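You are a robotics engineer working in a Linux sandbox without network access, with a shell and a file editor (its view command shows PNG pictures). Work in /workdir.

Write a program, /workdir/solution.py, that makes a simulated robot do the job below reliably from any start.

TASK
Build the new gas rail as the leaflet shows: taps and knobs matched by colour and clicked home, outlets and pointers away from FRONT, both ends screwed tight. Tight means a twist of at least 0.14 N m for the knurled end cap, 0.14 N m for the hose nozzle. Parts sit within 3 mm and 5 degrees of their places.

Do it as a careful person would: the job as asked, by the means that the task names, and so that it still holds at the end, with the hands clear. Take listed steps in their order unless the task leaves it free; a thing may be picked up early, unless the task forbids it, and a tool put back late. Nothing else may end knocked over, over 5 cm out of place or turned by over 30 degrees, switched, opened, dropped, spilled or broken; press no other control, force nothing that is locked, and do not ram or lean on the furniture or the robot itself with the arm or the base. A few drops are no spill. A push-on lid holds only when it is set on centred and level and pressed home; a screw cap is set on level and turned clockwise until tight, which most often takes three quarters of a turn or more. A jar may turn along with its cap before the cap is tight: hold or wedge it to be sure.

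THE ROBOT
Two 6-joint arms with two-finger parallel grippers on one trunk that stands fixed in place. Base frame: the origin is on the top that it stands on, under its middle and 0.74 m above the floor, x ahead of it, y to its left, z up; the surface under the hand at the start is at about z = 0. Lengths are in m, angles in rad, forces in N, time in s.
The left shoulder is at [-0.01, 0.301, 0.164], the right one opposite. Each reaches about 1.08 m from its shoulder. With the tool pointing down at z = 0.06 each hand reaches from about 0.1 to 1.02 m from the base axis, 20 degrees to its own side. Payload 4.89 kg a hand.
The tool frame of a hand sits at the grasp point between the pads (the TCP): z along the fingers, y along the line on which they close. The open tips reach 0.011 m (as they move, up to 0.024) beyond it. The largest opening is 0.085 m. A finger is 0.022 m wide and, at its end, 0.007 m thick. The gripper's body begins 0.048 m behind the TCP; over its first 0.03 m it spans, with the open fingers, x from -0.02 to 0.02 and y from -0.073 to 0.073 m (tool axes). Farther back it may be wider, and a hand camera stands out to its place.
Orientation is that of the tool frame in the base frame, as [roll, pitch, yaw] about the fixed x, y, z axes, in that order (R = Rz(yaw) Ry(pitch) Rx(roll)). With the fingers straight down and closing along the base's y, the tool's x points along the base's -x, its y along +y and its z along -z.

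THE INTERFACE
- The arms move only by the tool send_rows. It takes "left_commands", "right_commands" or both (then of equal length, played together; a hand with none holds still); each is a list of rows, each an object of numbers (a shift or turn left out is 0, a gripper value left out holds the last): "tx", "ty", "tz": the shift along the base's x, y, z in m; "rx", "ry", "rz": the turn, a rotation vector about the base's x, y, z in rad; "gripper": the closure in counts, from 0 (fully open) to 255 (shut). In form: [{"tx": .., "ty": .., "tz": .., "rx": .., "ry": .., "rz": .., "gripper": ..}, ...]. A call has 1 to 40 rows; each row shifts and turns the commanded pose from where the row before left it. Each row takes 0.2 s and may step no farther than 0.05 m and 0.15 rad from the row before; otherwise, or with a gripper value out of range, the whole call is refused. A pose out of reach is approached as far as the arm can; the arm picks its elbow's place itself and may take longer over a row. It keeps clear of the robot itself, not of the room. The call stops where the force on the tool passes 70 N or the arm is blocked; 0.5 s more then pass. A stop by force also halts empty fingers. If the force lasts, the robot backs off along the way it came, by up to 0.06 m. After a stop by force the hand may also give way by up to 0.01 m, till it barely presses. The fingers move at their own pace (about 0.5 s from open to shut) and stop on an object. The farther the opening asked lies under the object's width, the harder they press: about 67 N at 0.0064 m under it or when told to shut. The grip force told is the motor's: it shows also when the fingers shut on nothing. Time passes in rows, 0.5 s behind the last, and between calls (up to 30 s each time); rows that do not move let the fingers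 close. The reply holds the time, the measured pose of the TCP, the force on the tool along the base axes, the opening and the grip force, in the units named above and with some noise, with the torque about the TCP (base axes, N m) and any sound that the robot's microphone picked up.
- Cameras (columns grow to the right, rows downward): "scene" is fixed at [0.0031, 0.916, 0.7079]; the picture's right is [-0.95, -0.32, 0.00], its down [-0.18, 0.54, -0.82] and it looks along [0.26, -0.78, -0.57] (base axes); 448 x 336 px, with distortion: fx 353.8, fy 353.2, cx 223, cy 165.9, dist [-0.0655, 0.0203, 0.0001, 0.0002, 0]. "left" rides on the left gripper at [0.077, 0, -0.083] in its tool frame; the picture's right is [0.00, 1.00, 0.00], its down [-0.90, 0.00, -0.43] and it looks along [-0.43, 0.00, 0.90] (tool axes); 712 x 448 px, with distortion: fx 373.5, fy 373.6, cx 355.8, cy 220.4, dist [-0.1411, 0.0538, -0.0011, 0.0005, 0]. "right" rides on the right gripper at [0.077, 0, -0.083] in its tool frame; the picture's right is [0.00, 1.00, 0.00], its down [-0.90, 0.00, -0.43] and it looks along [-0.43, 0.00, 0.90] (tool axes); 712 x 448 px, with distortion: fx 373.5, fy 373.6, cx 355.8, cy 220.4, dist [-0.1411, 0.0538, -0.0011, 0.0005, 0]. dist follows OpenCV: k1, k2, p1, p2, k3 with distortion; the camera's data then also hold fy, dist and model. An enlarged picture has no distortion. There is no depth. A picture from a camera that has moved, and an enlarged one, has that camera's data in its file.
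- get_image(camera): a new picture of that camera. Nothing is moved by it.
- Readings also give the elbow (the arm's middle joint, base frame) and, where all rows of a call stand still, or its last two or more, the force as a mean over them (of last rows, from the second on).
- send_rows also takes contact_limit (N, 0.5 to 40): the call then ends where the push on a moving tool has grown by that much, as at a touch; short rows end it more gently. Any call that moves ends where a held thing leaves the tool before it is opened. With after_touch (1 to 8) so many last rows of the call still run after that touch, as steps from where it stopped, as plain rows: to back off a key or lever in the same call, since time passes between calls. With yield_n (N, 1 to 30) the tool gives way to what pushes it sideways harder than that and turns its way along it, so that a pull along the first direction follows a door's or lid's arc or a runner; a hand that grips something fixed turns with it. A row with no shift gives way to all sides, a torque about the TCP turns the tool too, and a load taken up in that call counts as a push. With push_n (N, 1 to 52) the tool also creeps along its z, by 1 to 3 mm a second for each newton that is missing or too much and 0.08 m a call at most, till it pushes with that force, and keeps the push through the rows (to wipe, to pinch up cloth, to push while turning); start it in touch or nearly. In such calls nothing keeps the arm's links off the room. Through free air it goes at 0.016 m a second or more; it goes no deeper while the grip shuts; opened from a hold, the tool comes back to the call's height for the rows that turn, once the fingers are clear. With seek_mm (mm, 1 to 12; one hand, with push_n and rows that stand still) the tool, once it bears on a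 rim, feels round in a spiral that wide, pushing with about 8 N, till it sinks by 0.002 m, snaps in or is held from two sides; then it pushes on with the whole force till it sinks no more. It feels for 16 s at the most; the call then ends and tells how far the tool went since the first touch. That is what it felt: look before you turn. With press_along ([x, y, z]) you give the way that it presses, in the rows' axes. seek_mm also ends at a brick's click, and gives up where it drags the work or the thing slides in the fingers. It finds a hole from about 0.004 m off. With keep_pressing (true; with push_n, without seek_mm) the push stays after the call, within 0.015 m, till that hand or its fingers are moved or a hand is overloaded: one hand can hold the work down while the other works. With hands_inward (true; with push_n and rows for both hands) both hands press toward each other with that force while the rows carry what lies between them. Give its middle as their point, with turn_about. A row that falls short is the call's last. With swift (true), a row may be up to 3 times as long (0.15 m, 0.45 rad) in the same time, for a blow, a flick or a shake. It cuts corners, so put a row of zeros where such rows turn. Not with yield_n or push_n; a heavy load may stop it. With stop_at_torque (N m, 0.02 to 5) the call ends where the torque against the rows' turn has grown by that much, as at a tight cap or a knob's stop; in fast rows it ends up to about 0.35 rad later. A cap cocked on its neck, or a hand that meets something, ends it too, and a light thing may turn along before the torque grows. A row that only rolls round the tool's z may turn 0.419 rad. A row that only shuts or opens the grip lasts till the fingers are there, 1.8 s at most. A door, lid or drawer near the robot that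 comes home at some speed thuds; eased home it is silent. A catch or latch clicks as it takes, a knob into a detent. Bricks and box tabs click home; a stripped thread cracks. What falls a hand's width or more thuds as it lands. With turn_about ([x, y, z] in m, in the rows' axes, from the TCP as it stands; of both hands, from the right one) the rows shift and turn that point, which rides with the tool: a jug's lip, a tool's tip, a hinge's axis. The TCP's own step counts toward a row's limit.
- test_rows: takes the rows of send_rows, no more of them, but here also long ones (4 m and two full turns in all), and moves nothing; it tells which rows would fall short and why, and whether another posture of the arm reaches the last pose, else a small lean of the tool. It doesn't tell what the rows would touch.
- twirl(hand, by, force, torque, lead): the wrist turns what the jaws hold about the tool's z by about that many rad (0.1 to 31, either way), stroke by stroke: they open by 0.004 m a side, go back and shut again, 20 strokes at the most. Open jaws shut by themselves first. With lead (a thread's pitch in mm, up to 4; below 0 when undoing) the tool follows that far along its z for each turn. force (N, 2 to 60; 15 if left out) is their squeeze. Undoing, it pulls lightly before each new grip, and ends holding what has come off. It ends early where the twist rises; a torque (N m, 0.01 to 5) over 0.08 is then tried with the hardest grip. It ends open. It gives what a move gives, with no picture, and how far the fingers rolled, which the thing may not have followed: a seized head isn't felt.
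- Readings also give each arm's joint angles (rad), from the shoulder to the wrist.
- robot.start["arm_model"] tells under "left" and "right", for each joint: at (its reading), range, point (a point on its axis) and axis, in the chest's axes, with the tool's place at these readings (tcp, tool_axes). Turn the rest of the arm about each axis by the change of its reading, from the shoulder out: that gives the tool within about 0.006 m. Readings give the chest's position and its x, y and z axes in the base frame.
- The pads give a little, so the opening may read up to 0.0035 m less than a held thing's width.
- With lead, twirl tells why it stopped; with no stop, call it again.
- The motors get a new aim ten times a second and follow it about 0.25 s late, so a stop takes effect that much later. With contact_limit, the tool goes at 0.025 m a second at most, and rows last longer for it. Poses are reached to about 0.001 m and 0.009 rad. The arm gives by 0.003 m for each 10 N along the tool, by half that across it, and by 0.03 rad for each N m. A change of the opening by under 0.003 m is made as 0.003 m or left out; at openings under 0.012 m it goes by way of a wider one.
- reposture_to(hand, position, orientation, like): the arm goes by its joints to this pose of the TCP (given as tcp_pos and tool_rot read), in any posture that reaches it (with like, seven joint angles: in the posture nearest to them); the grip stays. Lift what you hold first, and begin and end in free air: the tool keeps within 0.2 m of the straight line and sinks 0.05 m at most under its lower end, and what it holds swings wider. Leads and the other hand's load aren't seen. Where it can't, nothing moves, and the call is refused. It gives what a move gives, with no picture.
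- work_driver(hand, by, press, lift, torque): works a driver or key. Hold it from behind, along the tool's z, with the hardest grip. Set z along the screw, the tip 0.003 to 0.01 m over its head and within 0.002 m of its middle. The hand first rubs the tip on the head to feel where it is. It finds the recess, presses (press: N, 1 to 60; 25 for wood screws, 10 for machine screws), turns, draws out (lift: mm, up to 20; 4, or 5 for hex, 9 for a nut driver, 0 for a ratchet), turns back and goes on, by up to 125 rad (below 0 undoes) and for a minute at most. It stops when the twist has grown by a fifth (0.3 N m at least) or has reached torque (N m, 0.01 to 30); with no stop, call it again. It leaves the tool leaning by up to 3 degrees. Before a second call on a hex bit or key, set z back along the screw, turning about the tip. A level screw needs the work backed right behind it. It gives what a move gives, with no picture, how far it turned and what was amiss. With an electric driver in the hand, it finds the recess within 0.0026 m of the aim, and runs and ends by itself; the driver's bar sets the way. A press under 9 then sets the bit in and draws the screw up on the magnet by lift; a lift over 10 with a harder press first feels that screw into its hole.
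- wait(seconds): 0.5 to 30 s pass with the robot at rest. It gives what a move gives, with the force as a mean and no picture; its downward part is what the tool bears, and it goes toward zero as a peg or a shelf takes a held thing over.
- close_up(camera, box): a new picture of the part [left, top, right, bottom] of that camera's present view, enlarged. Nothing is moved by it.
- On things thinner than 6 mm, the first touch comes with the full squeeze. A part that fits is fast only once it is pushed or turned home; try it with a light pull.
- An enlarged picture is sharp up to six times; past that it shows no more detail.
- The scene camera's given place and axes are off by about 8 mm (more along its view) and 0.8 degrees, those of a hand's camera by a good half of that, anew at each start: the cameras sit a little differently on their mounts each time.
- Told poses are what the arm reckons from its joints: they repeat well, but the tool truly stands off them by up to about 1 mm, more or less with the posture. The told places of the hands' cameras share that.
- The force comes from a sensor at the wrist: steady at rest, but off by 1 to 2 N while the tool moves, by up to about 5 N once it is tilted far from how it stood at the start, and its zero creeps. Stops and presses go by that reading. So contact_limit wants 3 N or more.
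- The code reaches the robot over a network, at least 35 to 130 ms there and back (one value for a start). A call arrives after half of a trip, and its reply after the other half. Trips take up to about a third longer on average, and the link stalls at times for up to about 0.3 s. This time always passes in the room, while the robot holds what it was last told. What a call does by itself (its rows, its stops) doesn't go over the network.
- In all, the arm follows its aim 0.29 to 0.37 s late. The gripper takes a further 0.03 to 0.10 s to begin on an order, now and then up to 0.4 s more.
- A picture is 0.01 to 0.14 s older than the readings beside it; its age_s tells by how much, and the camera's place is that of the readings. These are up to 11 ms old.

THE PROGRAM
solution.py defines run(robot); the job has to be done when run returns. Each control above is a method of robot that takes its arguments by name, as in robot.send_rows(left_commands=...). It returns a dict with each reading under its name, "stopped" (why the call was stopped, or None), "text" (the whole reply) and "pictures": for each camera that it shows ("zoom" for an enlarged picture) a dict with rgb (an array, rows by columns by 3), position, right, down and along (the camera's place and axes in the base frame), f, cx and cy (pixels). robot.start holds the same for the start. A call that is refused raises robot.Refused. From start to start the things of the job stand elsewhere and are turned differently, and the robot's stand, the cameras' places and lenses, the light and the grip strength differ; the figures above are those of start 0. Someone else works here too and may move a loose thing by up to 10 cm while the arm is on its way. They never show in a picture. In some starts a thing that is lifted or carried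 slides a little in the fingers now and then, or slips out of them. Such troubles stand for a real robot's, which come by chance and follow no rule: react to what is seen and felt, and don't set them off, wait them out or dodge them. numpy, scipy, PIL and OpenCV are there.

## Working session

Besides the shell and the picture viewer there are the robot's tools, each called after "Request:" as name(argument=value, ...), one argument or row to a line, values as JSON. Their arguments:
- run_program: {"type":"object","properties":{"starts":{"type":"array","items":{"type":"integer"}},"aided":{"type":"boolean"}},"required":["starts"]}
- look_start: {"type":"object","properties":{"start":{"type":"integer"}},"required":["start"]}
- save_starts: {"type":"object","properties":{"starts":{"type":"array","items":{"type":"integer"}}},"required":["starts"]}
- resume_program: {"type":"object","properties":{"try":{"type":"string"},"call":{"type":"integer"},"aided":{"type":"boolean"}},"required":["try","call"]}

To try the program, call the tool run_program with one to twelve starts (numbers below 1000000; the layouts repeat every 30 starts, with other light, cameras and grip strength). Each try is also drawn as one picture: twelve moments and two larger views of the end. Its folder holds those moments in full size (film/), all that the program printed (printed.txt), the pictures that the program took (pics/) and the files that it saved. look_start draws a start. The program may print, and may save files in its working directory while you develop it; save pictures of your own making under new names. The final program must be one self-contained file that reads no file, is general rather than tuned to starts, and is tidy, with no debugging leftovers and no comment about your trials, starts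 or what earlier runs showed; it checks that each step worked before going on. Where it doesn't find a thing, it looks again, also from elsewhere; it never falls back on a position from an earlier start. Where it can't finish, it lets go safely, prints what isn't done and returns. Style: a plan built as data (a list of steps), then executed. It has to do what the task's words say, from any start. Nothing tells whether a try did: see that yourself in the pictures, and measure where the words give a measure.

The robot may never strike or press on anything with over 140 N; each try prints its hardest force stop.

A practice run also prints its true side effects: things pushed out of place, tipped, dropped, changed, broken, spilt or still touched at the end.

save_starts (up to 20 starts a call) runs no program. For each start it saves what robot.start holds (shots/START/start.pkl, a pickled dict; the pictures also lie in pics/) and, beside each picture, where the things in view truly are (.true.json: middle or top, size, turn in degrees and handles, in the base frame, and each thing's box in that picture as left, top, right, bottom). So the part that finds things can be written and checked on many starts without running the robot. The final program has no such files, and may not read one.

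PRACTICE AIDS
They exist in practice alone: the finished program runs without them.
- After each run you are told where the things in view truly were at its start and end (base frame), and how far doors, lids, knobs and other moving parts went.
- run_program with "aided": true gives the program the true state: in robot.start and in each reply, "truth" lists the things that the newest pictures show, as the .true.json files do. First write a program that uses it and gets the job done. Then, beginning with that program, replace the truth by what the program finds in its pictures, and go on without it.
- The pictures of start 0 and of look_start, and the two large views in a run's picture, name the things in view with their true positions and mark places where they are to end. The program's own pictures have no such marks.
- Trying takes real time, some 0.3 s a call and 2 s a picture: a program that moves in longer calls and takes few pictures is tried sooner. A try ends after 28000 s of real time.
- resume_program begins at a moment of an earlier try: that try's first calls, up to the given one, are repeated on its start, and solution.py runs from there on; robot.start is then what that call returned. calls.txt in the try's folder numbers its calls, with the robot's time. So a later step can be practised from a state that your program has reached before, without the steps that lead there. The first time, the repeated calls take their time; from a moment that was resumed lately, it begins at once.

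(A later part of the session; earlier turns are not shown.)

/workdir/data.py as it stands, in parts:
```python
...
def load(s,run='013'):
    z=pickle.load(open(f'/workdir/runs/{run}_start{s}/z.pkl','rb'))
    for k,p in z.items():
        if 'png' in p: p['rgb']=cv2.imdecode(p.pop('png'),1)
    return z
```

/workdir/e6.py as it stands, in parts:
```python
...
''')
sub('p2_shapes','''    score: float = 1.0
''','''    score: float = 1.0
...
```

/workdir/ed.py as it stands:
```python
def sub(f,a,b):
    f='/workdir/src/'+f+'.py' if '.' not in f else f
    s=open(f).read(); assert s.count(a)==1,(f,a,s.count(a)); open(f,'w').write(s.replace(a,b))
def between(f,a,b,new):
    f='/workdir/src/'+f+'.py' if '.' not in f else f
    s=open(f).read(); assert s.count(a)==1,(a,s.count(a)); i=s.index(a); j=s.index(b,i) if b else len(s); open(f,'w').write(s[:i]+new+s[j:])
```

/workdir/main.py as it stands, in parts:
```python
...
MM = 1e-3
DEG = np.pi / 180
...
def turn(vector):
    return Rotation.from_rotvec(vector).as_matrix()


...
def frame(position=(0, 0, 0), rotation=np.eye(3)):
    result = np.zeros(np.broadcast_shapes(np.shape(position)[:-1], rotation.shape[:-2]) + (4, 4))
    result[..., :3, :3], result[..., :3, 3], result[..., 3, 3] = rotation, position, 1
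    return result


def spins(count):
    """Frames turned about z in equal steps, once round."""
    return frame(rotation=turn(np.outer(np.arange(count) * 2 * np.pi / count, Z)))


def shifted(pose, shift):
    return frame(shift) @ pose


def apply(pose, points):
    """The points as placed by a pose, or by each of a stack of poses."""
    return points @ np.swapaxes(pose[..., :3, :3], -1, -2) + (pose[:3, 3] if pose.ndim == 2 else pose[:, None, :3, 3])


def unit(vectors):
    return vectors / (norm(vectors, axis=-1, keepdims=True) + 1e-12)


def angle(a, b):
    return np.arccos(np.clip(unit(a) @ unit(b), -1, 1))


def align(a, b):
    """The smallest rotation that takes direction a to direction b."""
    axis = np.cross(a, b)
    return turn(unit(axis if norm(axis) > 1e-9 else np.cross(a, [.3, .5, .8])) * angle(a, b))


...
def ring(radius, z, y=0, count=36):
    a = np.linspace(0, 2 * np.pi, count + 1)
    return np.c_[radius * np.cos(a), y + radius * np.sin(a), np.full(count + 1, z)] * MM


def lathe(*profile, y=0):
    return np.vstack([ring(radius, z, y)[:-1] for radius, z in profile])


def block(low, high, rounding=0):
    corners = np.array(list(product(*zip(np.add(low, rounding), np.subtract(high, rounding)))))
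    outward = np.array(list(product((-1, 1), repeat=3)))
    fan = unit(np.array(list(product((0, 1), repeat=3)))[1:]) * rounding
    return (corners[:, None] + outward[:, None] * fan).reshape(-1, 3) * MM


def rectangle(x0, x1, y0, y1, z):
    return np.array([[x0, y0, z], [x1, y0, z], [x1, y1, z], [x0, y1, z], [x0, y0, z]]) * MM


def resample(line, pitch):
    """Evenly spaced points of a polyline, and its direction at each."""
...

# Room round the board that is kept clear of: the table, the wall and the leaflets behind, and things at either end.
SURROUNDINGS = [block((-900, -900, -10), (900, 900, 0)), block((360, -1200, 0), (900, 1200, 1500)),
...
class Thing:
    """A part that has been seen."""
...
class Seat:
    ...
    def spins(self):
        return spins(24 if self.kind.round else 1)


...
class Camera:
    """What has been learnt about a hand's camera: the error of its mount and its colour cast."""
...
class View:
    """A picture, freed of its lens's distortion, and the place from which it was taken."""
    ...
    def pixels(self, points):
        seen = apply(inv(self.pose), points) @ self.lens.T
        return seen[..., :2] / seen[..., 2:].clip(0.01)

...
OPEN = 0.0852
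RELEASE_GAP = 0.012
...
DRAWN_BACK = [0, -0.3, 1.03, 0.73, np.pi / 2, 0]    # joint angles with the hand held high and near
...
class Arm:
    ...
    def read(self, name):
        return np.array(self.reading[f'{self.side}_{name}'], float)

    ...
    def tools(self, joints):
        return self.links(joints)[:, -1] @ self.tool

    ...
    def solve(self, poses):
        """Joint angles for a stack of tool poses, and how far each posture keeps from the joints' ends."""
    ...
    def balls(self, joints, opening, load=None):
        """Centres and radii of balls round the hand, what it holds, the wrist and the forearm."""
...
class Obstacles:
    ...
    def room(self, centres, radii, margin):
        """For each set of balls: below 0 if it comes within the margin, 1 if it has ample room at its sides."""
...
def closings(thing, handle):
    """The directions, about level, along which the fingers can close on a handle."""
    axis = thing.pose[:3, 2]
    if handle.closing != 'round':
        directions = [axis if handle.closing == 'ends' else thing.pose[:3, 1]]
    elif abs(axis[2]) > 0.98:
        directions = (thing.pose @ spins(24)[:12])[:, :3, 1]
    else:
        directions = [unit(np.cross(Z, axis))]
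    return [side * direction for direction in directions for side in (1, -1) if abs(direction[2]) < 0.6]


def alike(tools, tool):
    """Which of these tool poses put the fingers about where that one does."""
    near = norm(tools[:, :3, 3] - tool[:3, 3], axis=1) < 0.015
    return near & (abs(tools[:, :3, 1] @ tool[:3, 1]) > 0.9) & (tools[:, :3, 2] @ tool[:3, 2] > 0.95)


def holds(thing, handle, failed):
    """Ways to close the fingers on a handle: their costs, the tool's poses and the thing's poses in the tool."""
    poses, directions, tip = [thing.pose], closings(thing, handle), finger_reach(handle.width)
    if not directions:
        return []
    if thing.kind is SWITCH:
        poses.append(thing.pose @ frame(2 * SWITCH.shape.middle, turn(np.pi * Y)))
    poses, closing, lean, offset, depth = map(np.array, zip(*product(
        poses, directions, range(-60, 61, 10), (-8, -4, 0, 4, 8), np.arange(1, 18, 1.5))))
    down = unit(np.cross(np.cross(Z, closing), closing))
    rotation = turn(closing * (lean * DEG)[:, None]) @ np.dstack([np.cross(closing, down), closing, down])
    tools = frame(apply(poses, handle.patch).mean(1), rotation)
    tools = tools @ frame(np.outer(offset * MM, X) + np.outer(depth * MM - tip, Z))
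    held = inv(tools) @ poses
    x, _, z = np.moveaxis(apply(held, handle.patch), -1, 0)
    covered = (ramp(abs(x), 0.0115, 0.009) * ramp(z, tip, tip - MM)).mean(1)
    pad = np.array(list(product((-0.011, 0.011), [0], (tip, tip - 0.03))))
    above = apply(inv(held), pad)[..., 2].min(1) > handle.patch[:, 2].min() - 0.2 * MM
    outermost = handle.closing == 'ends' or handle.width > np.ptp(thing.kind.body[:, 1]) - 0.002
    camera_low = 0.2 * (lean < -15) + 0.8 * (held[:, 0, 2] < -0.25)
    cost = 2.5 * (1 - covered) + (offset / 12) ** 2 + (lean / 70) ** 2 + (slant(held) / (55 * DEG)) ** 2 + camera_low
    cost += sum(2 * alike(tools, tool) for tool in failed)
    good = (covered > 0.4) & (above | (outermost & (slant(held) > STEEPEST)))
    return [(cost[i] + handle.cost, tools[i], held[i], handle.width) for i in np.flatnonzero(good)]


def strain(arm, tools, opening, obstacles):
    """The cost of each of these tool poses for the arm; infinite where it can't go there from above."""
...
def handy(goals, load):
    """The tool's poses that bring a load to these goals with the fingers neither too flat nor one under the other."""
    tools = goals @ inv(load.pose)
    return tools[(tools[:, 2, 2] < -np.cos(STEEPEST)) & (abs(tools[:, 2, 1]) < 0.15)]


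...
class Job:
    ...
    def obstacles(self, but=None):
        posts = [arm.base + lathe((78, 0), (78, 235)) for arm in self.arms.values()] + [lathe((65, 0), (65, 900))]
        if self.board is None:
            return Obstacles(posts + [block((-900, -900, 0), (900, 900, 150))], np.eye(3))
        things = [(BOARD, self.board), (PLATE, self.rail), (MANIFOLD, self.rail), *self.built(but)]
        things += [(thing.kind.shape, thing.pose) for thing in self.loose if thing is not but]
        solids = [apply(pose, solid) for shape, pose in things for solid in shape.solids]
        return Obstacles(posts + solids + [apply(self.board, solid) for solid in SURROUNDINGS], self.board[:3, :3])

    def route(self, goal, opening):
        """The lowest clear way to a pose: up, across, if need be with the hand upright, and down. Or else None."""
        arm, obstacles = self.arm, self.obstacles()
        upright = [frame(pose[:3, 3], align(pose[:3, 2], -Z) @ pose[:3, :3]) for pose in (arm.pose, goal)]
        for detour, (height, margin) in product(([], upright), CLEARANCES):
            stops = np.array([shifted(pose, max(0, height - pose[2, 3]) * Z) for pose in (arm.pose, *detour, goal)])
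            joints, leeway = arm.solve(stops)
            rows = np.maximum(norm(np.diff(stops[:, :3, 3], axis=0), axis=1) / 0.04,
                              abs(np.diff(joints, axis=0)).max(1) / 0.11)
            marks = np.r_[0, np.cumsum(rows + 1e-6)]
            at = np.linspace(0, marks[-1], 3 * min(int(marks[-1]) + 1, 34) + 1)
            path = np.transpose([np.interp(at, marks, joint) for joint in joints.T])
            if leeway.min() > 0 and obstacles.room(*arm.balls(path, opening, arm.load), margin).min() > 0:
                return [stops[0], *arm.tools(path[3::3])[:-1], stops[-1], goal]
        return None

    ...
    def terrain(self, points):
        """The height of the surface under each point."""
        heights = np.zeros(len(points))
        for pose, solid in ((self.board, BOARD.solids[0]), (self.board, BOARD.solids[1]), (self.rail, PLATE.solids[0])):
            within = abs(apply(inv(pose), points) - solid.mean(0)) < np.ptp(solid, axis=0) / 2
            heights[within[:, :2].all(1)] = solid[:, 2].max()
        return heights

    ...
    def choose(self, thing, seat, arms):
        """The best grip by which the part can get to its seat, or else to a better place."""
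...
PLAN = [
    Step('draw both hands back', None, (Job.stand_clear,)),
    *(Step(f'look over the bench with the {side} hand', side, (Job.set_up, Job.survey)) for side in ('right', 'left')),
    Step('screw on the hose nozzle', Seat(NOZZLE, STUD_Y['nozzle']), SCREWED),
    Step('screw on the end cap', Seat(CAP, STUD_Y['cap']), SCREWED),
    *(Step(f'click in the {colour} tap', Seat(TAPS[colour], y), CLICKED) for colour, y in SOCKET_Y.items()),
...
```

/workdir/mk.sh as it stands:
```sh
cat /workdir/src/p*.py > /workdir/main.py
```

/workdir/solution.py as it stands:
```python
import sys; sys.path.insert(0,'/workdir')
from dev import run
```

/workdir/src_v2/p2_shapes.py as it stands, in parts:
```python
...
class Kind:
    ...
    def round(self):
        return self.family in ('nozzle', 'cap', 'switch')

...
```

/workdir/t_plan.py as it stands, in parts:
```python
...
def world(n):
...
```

```bash
cd /workdir; grep -n "GRIP ign" runs/023_start62/log.txt | tail -3; grep -B14 -A8 -m1 "no clear way" runs/023_start62/log.txt | cut -c1-200; grep "GRIP ign" runs/019_start32/log.txt | tail -3;  grep -B12 -A3 "did not close" runs/023_start30/log.txt | cut -c1-200
```

```text
323: 491.1 #345   GRIP ignition switch right cost 0.5 lean 0 slant 0 open 46 tool [ 247.3 -122.2   36. ] hold [-0.  -0.  18.4] [-0.0, 0.0, -1.0] stopover False 0.2s
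347: 519.3 #369   GRIP ignition switch right cost 2.9 lean 40 slant 49 open 46 tool [ 133.7 -123.5   25.2] hold [-7.9 -0.  19.9] [0.75, -0.0, -0.66] stopover False 0.3s
351: 528.6 #374   GRIP ignition switch right cost 3.0 lean 50 slant 42 open 46 tool [ 131.3 -124.4   26.8] hold [-3.9 -0.  22.9] [0.66, 0.0, -0.75] stopover False 0.1s
 517.7 #365   . r 2 [ 0.   0.  27.5] 0.00   -> [322.3  80.  159.6] F [ 0.2  0.4 -1.3] Tz -0.01 w 41.6 0 q -0.72  
 519.3 #366   . r 4 [-0.2  1.  34.9] 0.02 129  -> [321.3  80.7 194.4] F [-0.3 -0.4 -1.3] Tz 0.0 w 41.6 0 q -0.72  
 519.3 #367   RAIL 0.76 [322.   80.8  -0. ] [-0.  -0.2 -0. ] 0.01  0.2s
 519.3 #368   FIT examine ignition switch 0.78 d [-0.2 -0.1  0.5] [-0.3  0.2  0.1] o061
 519.3 #368  == put_on ignition switch
 519.3 #369   GRIP ignition switch right cost 2.9 lean 40 slant 49 open 46 tool [ 133.7 -123.5   25.2] hold [-7.9 -0.  19.9] [0.75, -0.0, -0.66] stopover False 0.3s
 522.4 #371   . r 4 [  0.    0.  105.6] 0.00   -> [321.6  81.1 300.2] F [-0.6 -0.4 -0.7] Tz 0.0 w 41.6 0 q -0.72  
 528.6 #372   . r 27 [-187.9 -204.6 -185. ] 1.61 117  -> [ 133.  -123.2  114.7] F [ 1.6 -0.1 -1. ] Tz 0.04 w 46.5 0 q 1.21  
 528.6 #373   ID ignition switch 0.46 [ 151.3 -122.6   15. ] tilt92 z>-175 x>-178 1 o062  0.8s
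 528.6 #374   GRIP ignition switch right cost 3.0 lean 50 slant 42 open 46 tool [ 131.3 -124.4   26.8] hold [-3.9 -0.  22.9] [0.66, 0.0, -0.75] stopover False 0.1s
 531.9 #376   . r 6 [ -1.7  -1.2 -52.9] 0.17 117  -> [ 131.6 -125.5   61.9] F [ 2.5  0.9 -1.8] Tz -0.02 w 46.5 0 q 1.32  
 534.3 #377   . r 8 [  0.    0.  -35.1] 0.00  cont=6 -> [ 132.  -125.    27.3] F [ 3.1  1.7 -2.2] Tz -0.13 w 46.5 0 q 1.32  
 536.4 #378   . r 1 [0. 0. 0.] 0.00 255  -> [ 132.  -125.1   27.2] F [ 3.1  1.6 -2.1] Tz -0.1 w 29.9 74 q 1.32  
 536.4 #378   == insert ignition switch
 536.4 #378  !! Setback: the right hand has no clear way
 536.4 #378  == recover
 539.7 #380   . r 2 [ 0.   0.  32.8] 0.00   -> [ 132.1 -124.8   60. ] F [ 2.4  0.4 -2.5] Tz 0.0 w 29.9 74 q 1.31  
 541.3 #381   . r 4 [ -0.8   0.4 -13.2] 0.00   -> [ 130.9 -124.6   46.4] F [ 2.2  0.6 -1.4] Tz -0.01 w 29.9 74 q 1.32  
 544.5 #382   . r 12 [  0.   0. -23.] 0.00  cont=6 -> [ 131.3 -124.6   27.1] F [ 2.7  1.3 -0.8] Tz -0.05 w 29.9 74 q 1.32  the force on the tool changed by as much as was asked
 545.5 #383   . r 1 [0.1 0.1 0.2] 0.00   -> [ 131.2 -124.6   27.1] F [ 2.7  1.1 -1.4] Tz -0.04 w 29.9 73 q 1.32  
 546.7 #384   . r 1 [0. 0. 0.] 0.00 130  -> [ 131.2 -124.6   27. ] F [ 2.6  1.1 -1.6] Tz -0.05 w 41.2 0 q 1.32  
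 546.7 #384   == scan [ -70.  -205.5]
 546.7 #384  !! Setback: the right arm cannot be brought round
 609.4 #436   GRIP ignition switch right cost 1.8 lean 10 slant 41 open 46 tool [229.2  70.4  50.1] hold [-3.9 -0.  22.9] [0.66, -0.0, -0.75] stopover False 0.2s
 625.9 #450   GRIP ignition switch right cost 0.6 lean 1 slant 6 open 46 tool [225.2  82.5  37.8] hold [ 0.  -0.  19.9] [0.1, -0.0, -0.99] stopover False 0.3s
 641.5 #454   GRIP ignition switch right cost 0.6 lean 1 slant 6 open 46 tool [224.4  81.9  37.7] hold [ 0.  -0.  19.9] [0.11, -0.0, -0.99] stopover False 0.3s
 221.6 #155   . l 2 [ 0.   0.  37.7] 0.00   -> [374.  -59.6 140.2] F [0.4 0.7 0.5] Tz -0.01 w 38.7 0 q 0.54  
 223.1 #156   . l 4 [-0.8  1.7 21.3] 0.06 138  -> [372.6 -58.1 160.7] F [0.2 0.2 0.4] Tz 0.0 w 38.7 0 q 0.48  
 223.1 #157   RAIL 0.79 [374.4  81.2  -0. ] [ 0.3 -1.   0. ] -0.20  0.1s
 223.1 #158   FIT examine hose nozzle 0.68 d [-0.2 -0.2 -0. ] [0.1 0.  0.7] o040
 223.1 #158  == put_on end cap
 223.1 #159   GRIP end cap left cost 0.4 lean 0 slant 0 open 42 tool [437.9 453.2  38.5] hold [ 0.   0.  15.4] [0.0, 0.0, -1.0] stopover False 0.2s
 229.0 #161   . l 21 [ 65.3 511.3 -32.2] 1.32 129  -> [438.3 452.8 129.1] F [0.7 0.2 0.8] Tz 0.0 w 41.9 0 q 0.61  
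 229.0 #162   ID end cap 0.53 [436.  455.9  23.1] tilt0 z>-110 x>-0 1 o041  0.5s
 229.0 #163   GRIP end cap left cost 0.4 lean 0 slant 0 open 42 tool [436.  455.9  38.5] hold [ 0.  -0.  15.4] [0.0, -0.0, -1.0] stopover False 0.2s
 231.5 #165   . l 5 [ -2.3   3.1 -55.6] 0.01 129  -> [436.5 455.9  73.8] F [0.8 0.4 1.3] Tz 0.0 w 41.9 0 q 0.58  
 233.8 #166   . l 8 [  0.    0.  -35.3] 0.00  cont=6 -> [436.4 455.8  38.5] F [0.5 0.2 1.5] Tz 0.0 w 41.9 0 q 0.58  
 235.1 #167   . l 1 [0. 0. 0.] 0.00 255  -> [436.4 455.8  38.5] F [0.5 0.5 1.5] Tz 0.0 w 0.0 32 q 0.58  
 235.1 #167  !! Setback: the fingers did not close on the end cap
 235.1 #167  == recover
 236.2 #168   . l 1 [0. 0. 0.] 0.00 219  -> [436.4 455.8  38.5] F [0.5 0.5 1.4] Tz 0.01 w 12.0 0 q 0.58  
 236.2 #168   == scan [ 80. 370.]
```

```bash
cd /workdir; cat > t62.py <<'E'
from t_plan import *
import glob
d=pickle.load(open(glob.glob('runs/023_start62/o062*.pkl')[0],'rb')); print(d['tool'])
job,M=world(2); a=job.arms['right']; job.arm=a; job.loose=[]
class A(type(a)):
    pose=property(lambda s:s._p)
a.__class__=A
for lean in (0,10):
    a._p=frame([.132,-.125,.027],turn(-lean*DEG*Y)@d['tool'][:3,:3]); print(angle(a._p[:3,2],-Z)/DEG)
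    g=a.tools([DRAWN_BACK])[0]; print(job.route(g,.04) is None)
    ob=job.obstacles()
    for h in (.03,.06,.1,.2,.3,.4):
        p=shifted(a._p,max(0,h-a._p[2,3])*Z); j,l=a.solve(p[None]); C,R=a.balls(j,.04)
        gap=((np.float32(C[0])@ob.fan.T-R[:,None])[None]-ob.extents[:,None]).max(2)
        print(h,j[0],l,gap.min()*1e3,np.unravel_index(gap.argmin(),gap.shape),len(R))
E
python t62.py
```

```text
[[-0.76 -0.09  0.64  0.13]
 [-0.07  1.    0.06 -0.12]
 [-0.64 -0.   -0.77  0.11]
 [ 0.    0.    0.    1.  ]]
39.99246609517933
False
0.03 [1.38 0.22 2.74 3.18 2.24 1.22] [0.12] 5.287005100399256 (np.int64(16), np.int64(11)) 56
0.06 [1.38 0.05 2.72 2.99 2.24 1.22] [0.14] 15.033649802207949 (np.int64(2), np.int64(49)) 56
0.1 [ 1.38 -0.14  2.68  2.75  2.24  1.22] [0.19] 15.033649802207949 (np.int64(2), np.int64(49)) 56
0.2 [ 1.38 -0.44  2.5   2.28  2.24  1.22] [0.36] 15.033649802207949 (np.int64(2), np.int64(49)) 56
0.3 [ 1.38 -0.55  2.28  1.95  2.24  1.22] [0.58] 15.033649802207949 (np.int64(2), np.int64(49)) 56
0.4 [ 1.38 -0.56  2.03  1.69  2.24  1.22] [0.69] 15.033649802207949 (np.int64(2), np.int64(49)) 56
49.96039696963495
True
0.03 [1.5  0.37 2.72 3.27 2.43 1.32] [0.14] 5.967128902673722 (np.int64(16), np.int64(50)) 56
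0.06 [1.5  0.2  2.71 3.09 2.43 1.32] [0.15] 21.0402370095253 (np.int64(2), np.int64(21)) 56
0.1 [ 1.5  -0.    2.68  2.85  2.43  1.32] [0.18] 21.0402370095253 (np.int64(2), np.int64(21)) 56
0.2 [ 1.5  -0.36  2.54  2.35  2.43  1.32] [0.33] 21.0402370095253 (np.int64(2), np.int64(21)) 56
0.3 [ 1.5  -0.51  2.33  2.    2.43  1.32] [0.53] 21.0402370095253 (np.int64(2), np.int64(21)) 56
0.4 [ 1.5  -0.54  2.09  1.72  2.43  1.32] [0.54] 21.0402370095253 (np.int64(2), np.int64(21)) 56
```

```bash
cd /workdir; cat > t_mast.py <<'E'
from t_plan import *
from PIL import Image
ims=[]
S=[lathe((60,0),(60,110)),block((-450,-25,0),(25,25,900))]
for n in (13,21,2,16):
    job,M=world(n); p=job.arms['right'].robot.start['pictures']['scene']; v=View(p,Camera()); im=np.ascontiguousarray(cv2.resize(v.rgb,None,fx=1.6,fy=1.6))
    for L_ in (ring(60,0),ring(60,110),rectangle(-450,25,-25,25,0),*[np.array([[x,y,0],[x,y,500]])*MM for x in (25,) for y in (-25,25)],np.array([[0,0,100],[-200,0,900]])*MM):
        for u in v.pixels(resample(L_,.006)[0])*1.6:
            if abs(u).max()<3000: cv2.circle(im,tuple(u.round().astype(int).tolist()),1,(255,0,0),-1)
    ims.append(im)
Image.fromarray(np.vstack([np.hstack(ims[i:i+2]) for i in (0,2)])).save('v/a.png')
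E
python t_mast.py
```

```text
(no output)
```

View /workdir/v/a.png

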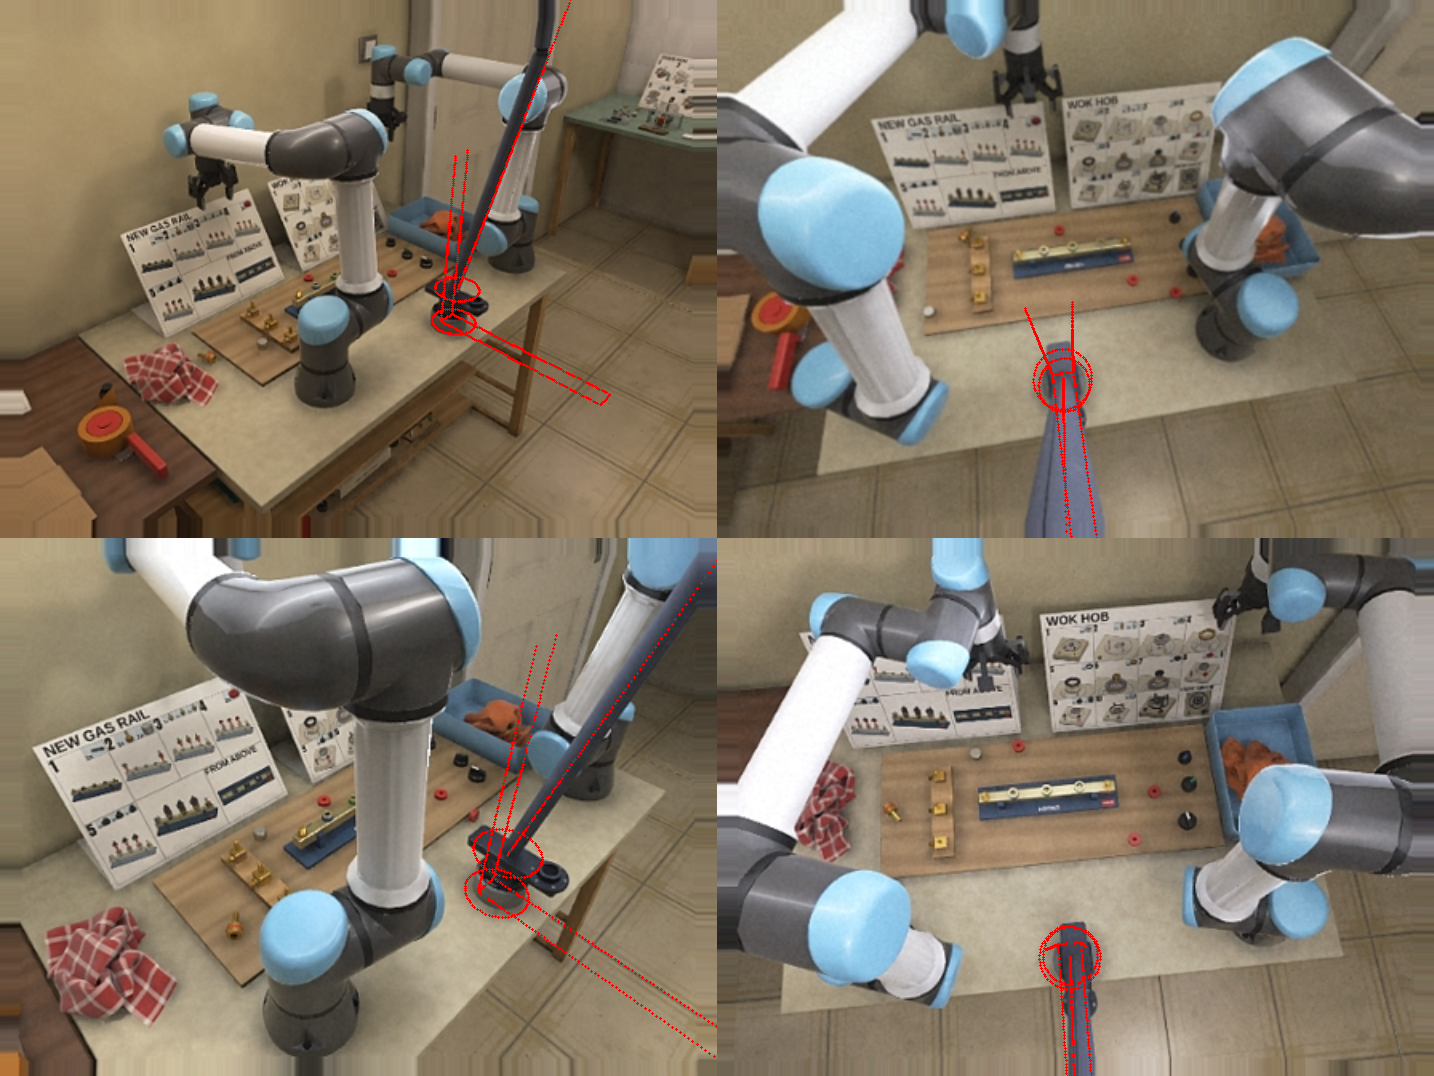

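```bash
cd /workdir; python - <<'E'
from ed import *
sub('p6_job','''        posts = [arm.base + lathe((78, 0), (78, 235)) for arm in self.arms.values()] + [lathe((65, 0), (65, 900))]
''','''        posts = MAST + [arm.base + lathe((78, 0), (78, 235)) for arm in self.arms.values()]
''')
sub('p2_shapes','''# Room round the board''','''# The robot's own mast, in the base frame: its foot, its bracket, and the room over which its pole leans back.
MAST = [lathe((60, 0), (60, 110)), block((-130, -28, 0), (80, 28, 120)), block((-450, -25, 0), (25, 25, 1100))]

# Room round the board''')
E
sh mk.sh; python t62.py | grep -E "True|False"; cat > t_trap.py <<'E'
from t_plan import *
import t_plan
rng=np.random.default_rng(int(sys.argv[1]))
class A(Arm):
    pose=property(lambda s:s._p)
bad=tot=0; t0=time.time()
while time.time()-t0<420:
    n=int(rng.choice([x for x in range(30) if x!=27])); job,M=world(n)
    for a in job.arms.values(): a.__class__=A; a._p=a.tools([DRAWN_BACK])[0]
    k=int(rng.integers(3,14)); seat=PLAN[k].subject; job.filled=[s.subject for s in PLAN[3:k]]
    job.loose=[t for t in job.loose if t.kind is not seat.kind and all(t.kind is not s.kind for s in job.filled)]
    kind=seat.kind; p=np.r_[M[:2]+rng.uniform([-.26,-.39],[.15,.46]),0]
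    if kind.family in('nozzle','cap','switch'): up=kind.rests[rng.integers(len(kind.rests))]
    else: up=[Z,-Z,X,Y][rng.integers(4)]
    R_=turn(rng.uniform(0,6.3)*Z)@align(up,Z); pose=frame(p,R_); pts=apply(pose,kind.shape.points)
    if np.ptp(job.terrain(pts))>0 or p[0]<.03: continue
    pose=shifted(pose,(job.terrain(pts).max()-pts[:,2].min())*Z); th=Thing(kind,pose)
    if job.obstacles().room(apply(pose,kind.shape.points)[None]+[0,0,.002],np.zeros(len(pts)),0)[0]<0: continue
    job.loose.append(th); tot+=1
    try: g=job.choose(th,seat,job.arms.values())
    except Setback: print(n,kind.name,up.round(1),'NO WAY',(th.middle-[*M[:2],0])*1e3,th.middle*1e3,flush=True); continue
    job.loose.remove(th); a=g.arm; job.arm=a; a._p=g.tool
    back=job.route(a.tools([DRAWN_BACK])[0],OPEN); a.load=g.load
    ends=handy(g.stopover,g.load) if g.stopover is not None else seat.pose(job.rail)@seat.spins@inv(g.load.pose)
    c=strain(a,ends,g.width+RELEASE_GAP,job.obstacles(seat)); on=any(c[i]<np.inf and job.route(shifted(ends[i],.035*Z),g.width) for i in np.argsort(c)[:12])
    if not back or not on: print(n,kind.name,'TRAP',bool(back),on,g.arm.side,g.tool[:3,3]*1e3,g.tool[:3,2],flush=True)
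print('total',tot)
E
python t_trap.py 1 > v/tr1.txt 2>&1 & python t_trap.py 2 > v/tr2.txt 2>&1; wait; cat v/tr1.txt v/tr2.txt
```

```text
False
False
15 ignition switch [0.6 0.  0.8] NO WAY [-172.03  268.63   12.9 ] [199.97 298.63  12.9 ]
24 ignition switch [0.3 0.  0.9] NO WAY [ -23.02 -277.46   22.22] [ 348.98 -147.46   22.22]
17 ignition switch [0.3 0.  0.9] NO WAY [ 37.84 295.82  22.22] [409.84 425.82  22.22]
10 white tap TRAP True False left [  60.1  -134.86   41.38] [ 0.19  0.29 -0.94]
23 ignition switch [0.3 0.  0.9] NO WAY [-216.14  -12.56   10.22] [105.86 -32.56  10.22]
7 ignition switch [0.3 0.  0.9] NO WAY [-173.26  -27.16   10.22] [148.74   2.84  10.22]
28 ignition switch [0.3 0.  0.9] NO WAY [-175.42  289.96   10.22] [196.58 319.96  10.22]
8 blue tap [0. 1. 0.] NO WAY [-155.57  430.71   12.  ] [216.43 560.71  12.  ]
23 ignition switch [0.8 0.  0.6] NO WAY [-249.58  -25.48   14.76] [ 72.42 -45.48  14.76]
28 ignition switch [0.8 0.  0.6] NO WAY [-109.32  205.15   26.76] [262.68 235.15  26.76]
total 265
23 ignition switch [0.8 0.  0.6] NO WAY [-172.56  405.3    14.76] [149.44 385.3   14.76]
23 ignition switch [0.8 0.  0.6] NO WAY [-126.47  464.24   14.76] [195.53 444.24  14.76]
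1 ignition switch [0.3 0.  0.9] NO WAY [  63.04 -354.69   22.22] [ 385.04 -324.69   22.22]
0 hose nozzle TRAP False True right [187.09 472.32  28.72] [-0.15  0.1  -0.98]
7 ignition switch [0.6 0.  0.8] NO WAY [ -40.78 -333.1    24.9 ] [ 281.22 -303.1    24.9 ]
24 ignition switch [0.6 0.  0.8] NO WAY [ 53.92 459.39  12.9 ] [425.92 589.39  12.9 ]
total 220
```

```bash
cd /workdir; python - <<'E'
from ed import *
sub('p6_job','''        """The lowest clear way to a pose: up, across, if need be with the hand upright, and down. Or else None."""
        arm, obstacles = self.arm, self.obstacles()
        upright = [frame(pose[:3, 3], align(pose[:3, 2], -Z) @ pose[:3, :3]) for pose in (arm.pose, goal)]
''','''        """The lowest clear way to a pose, or None: up, across, if need be upright and over mid-bench, and down."""
        arm, obstacles = self.arm, self.obstacles()
        upright = [frame([0.33, *pose[1:3, 3]], align(pose[:3, 2], -Z) @ pose[:3, :3]) for pose in (arm.pose, goal)]
''')
sub('p5_grips','''    elif abs(axis[2]) > 0.98:
        directions = (thing.pose @ spins(24)[:12])[:, :3, 1]
    else:
        directions = [unit(np.cross(Z, axis))]
''','''    else:
        level = unit(np.cross(Z, axis) + 1e-3 * Y)
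        directions = turn(np.outer(np.arange(0, 180, 15) * DEG if abs(axis[2]) > 0.8 else [0], axis)) @ level
''')
sub('p5_grips','''    cost += sum(2 * alike(tools, tool) for tool in failed)
''','''    cost += (closing[:, 2] / 0.35) ** 2 + sum(2 * alike(tools, tool) for tool in failed)
''')
E
sh mk.sh; awk 'length>120' main.py; python t62.py | grep -E "True|False"; python t_trap.py 1 > v/tr1.txt 2>&1 & python t_trap.py 2 > v/tr2.txt 2>&1; wait; cat v/tr1.txt v/tr2.txt
```

```text
False
False
8 blue tap [0. 1. 0.] NO WAY [-155.57  430.71   12.  ] [216.43 560.71  12.  ]
23 ignition switch [0.8 0.  0.6] NO WAY [-249.58  -25.48   14.76] [ 72.42 -45.48  14.76]
total 247
23 ignition switch [0.8 0.  0.6] NO WAY [-172.56  405.3    14.76] [149.44 385.3   14.76]
23 ignition switch [0.8 0.  0.6] NO WAY [-126.47  464.24   14.76] [195.53 444.24  14.76]
0 hose nozzle TRAP False True right [187.18 472.48  28.72] [-0.15  0.09 -0.98]
24 ignition switch [0.6 0.  0.8] NO WAY [ 53.92 459.39  12.9 ] [425.92 589.39  12.9 ]
total 189
```

```bash
cd /workdir && sh mk.sh && wc -l main.py && cat inject.txt && cp main.py solution.py && python -c "import ast;ast.parse(open('solution.py').read())" && ls runs | tail -15
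```

```text
1745 main.py
dict()
022_start76
022_start79
022_start81
022_start82
022_start85
022_start86
022_start87
023_start24
023_start30
023_start32
023_start51
023_start52
023_start56
023_start62
023_start82
```

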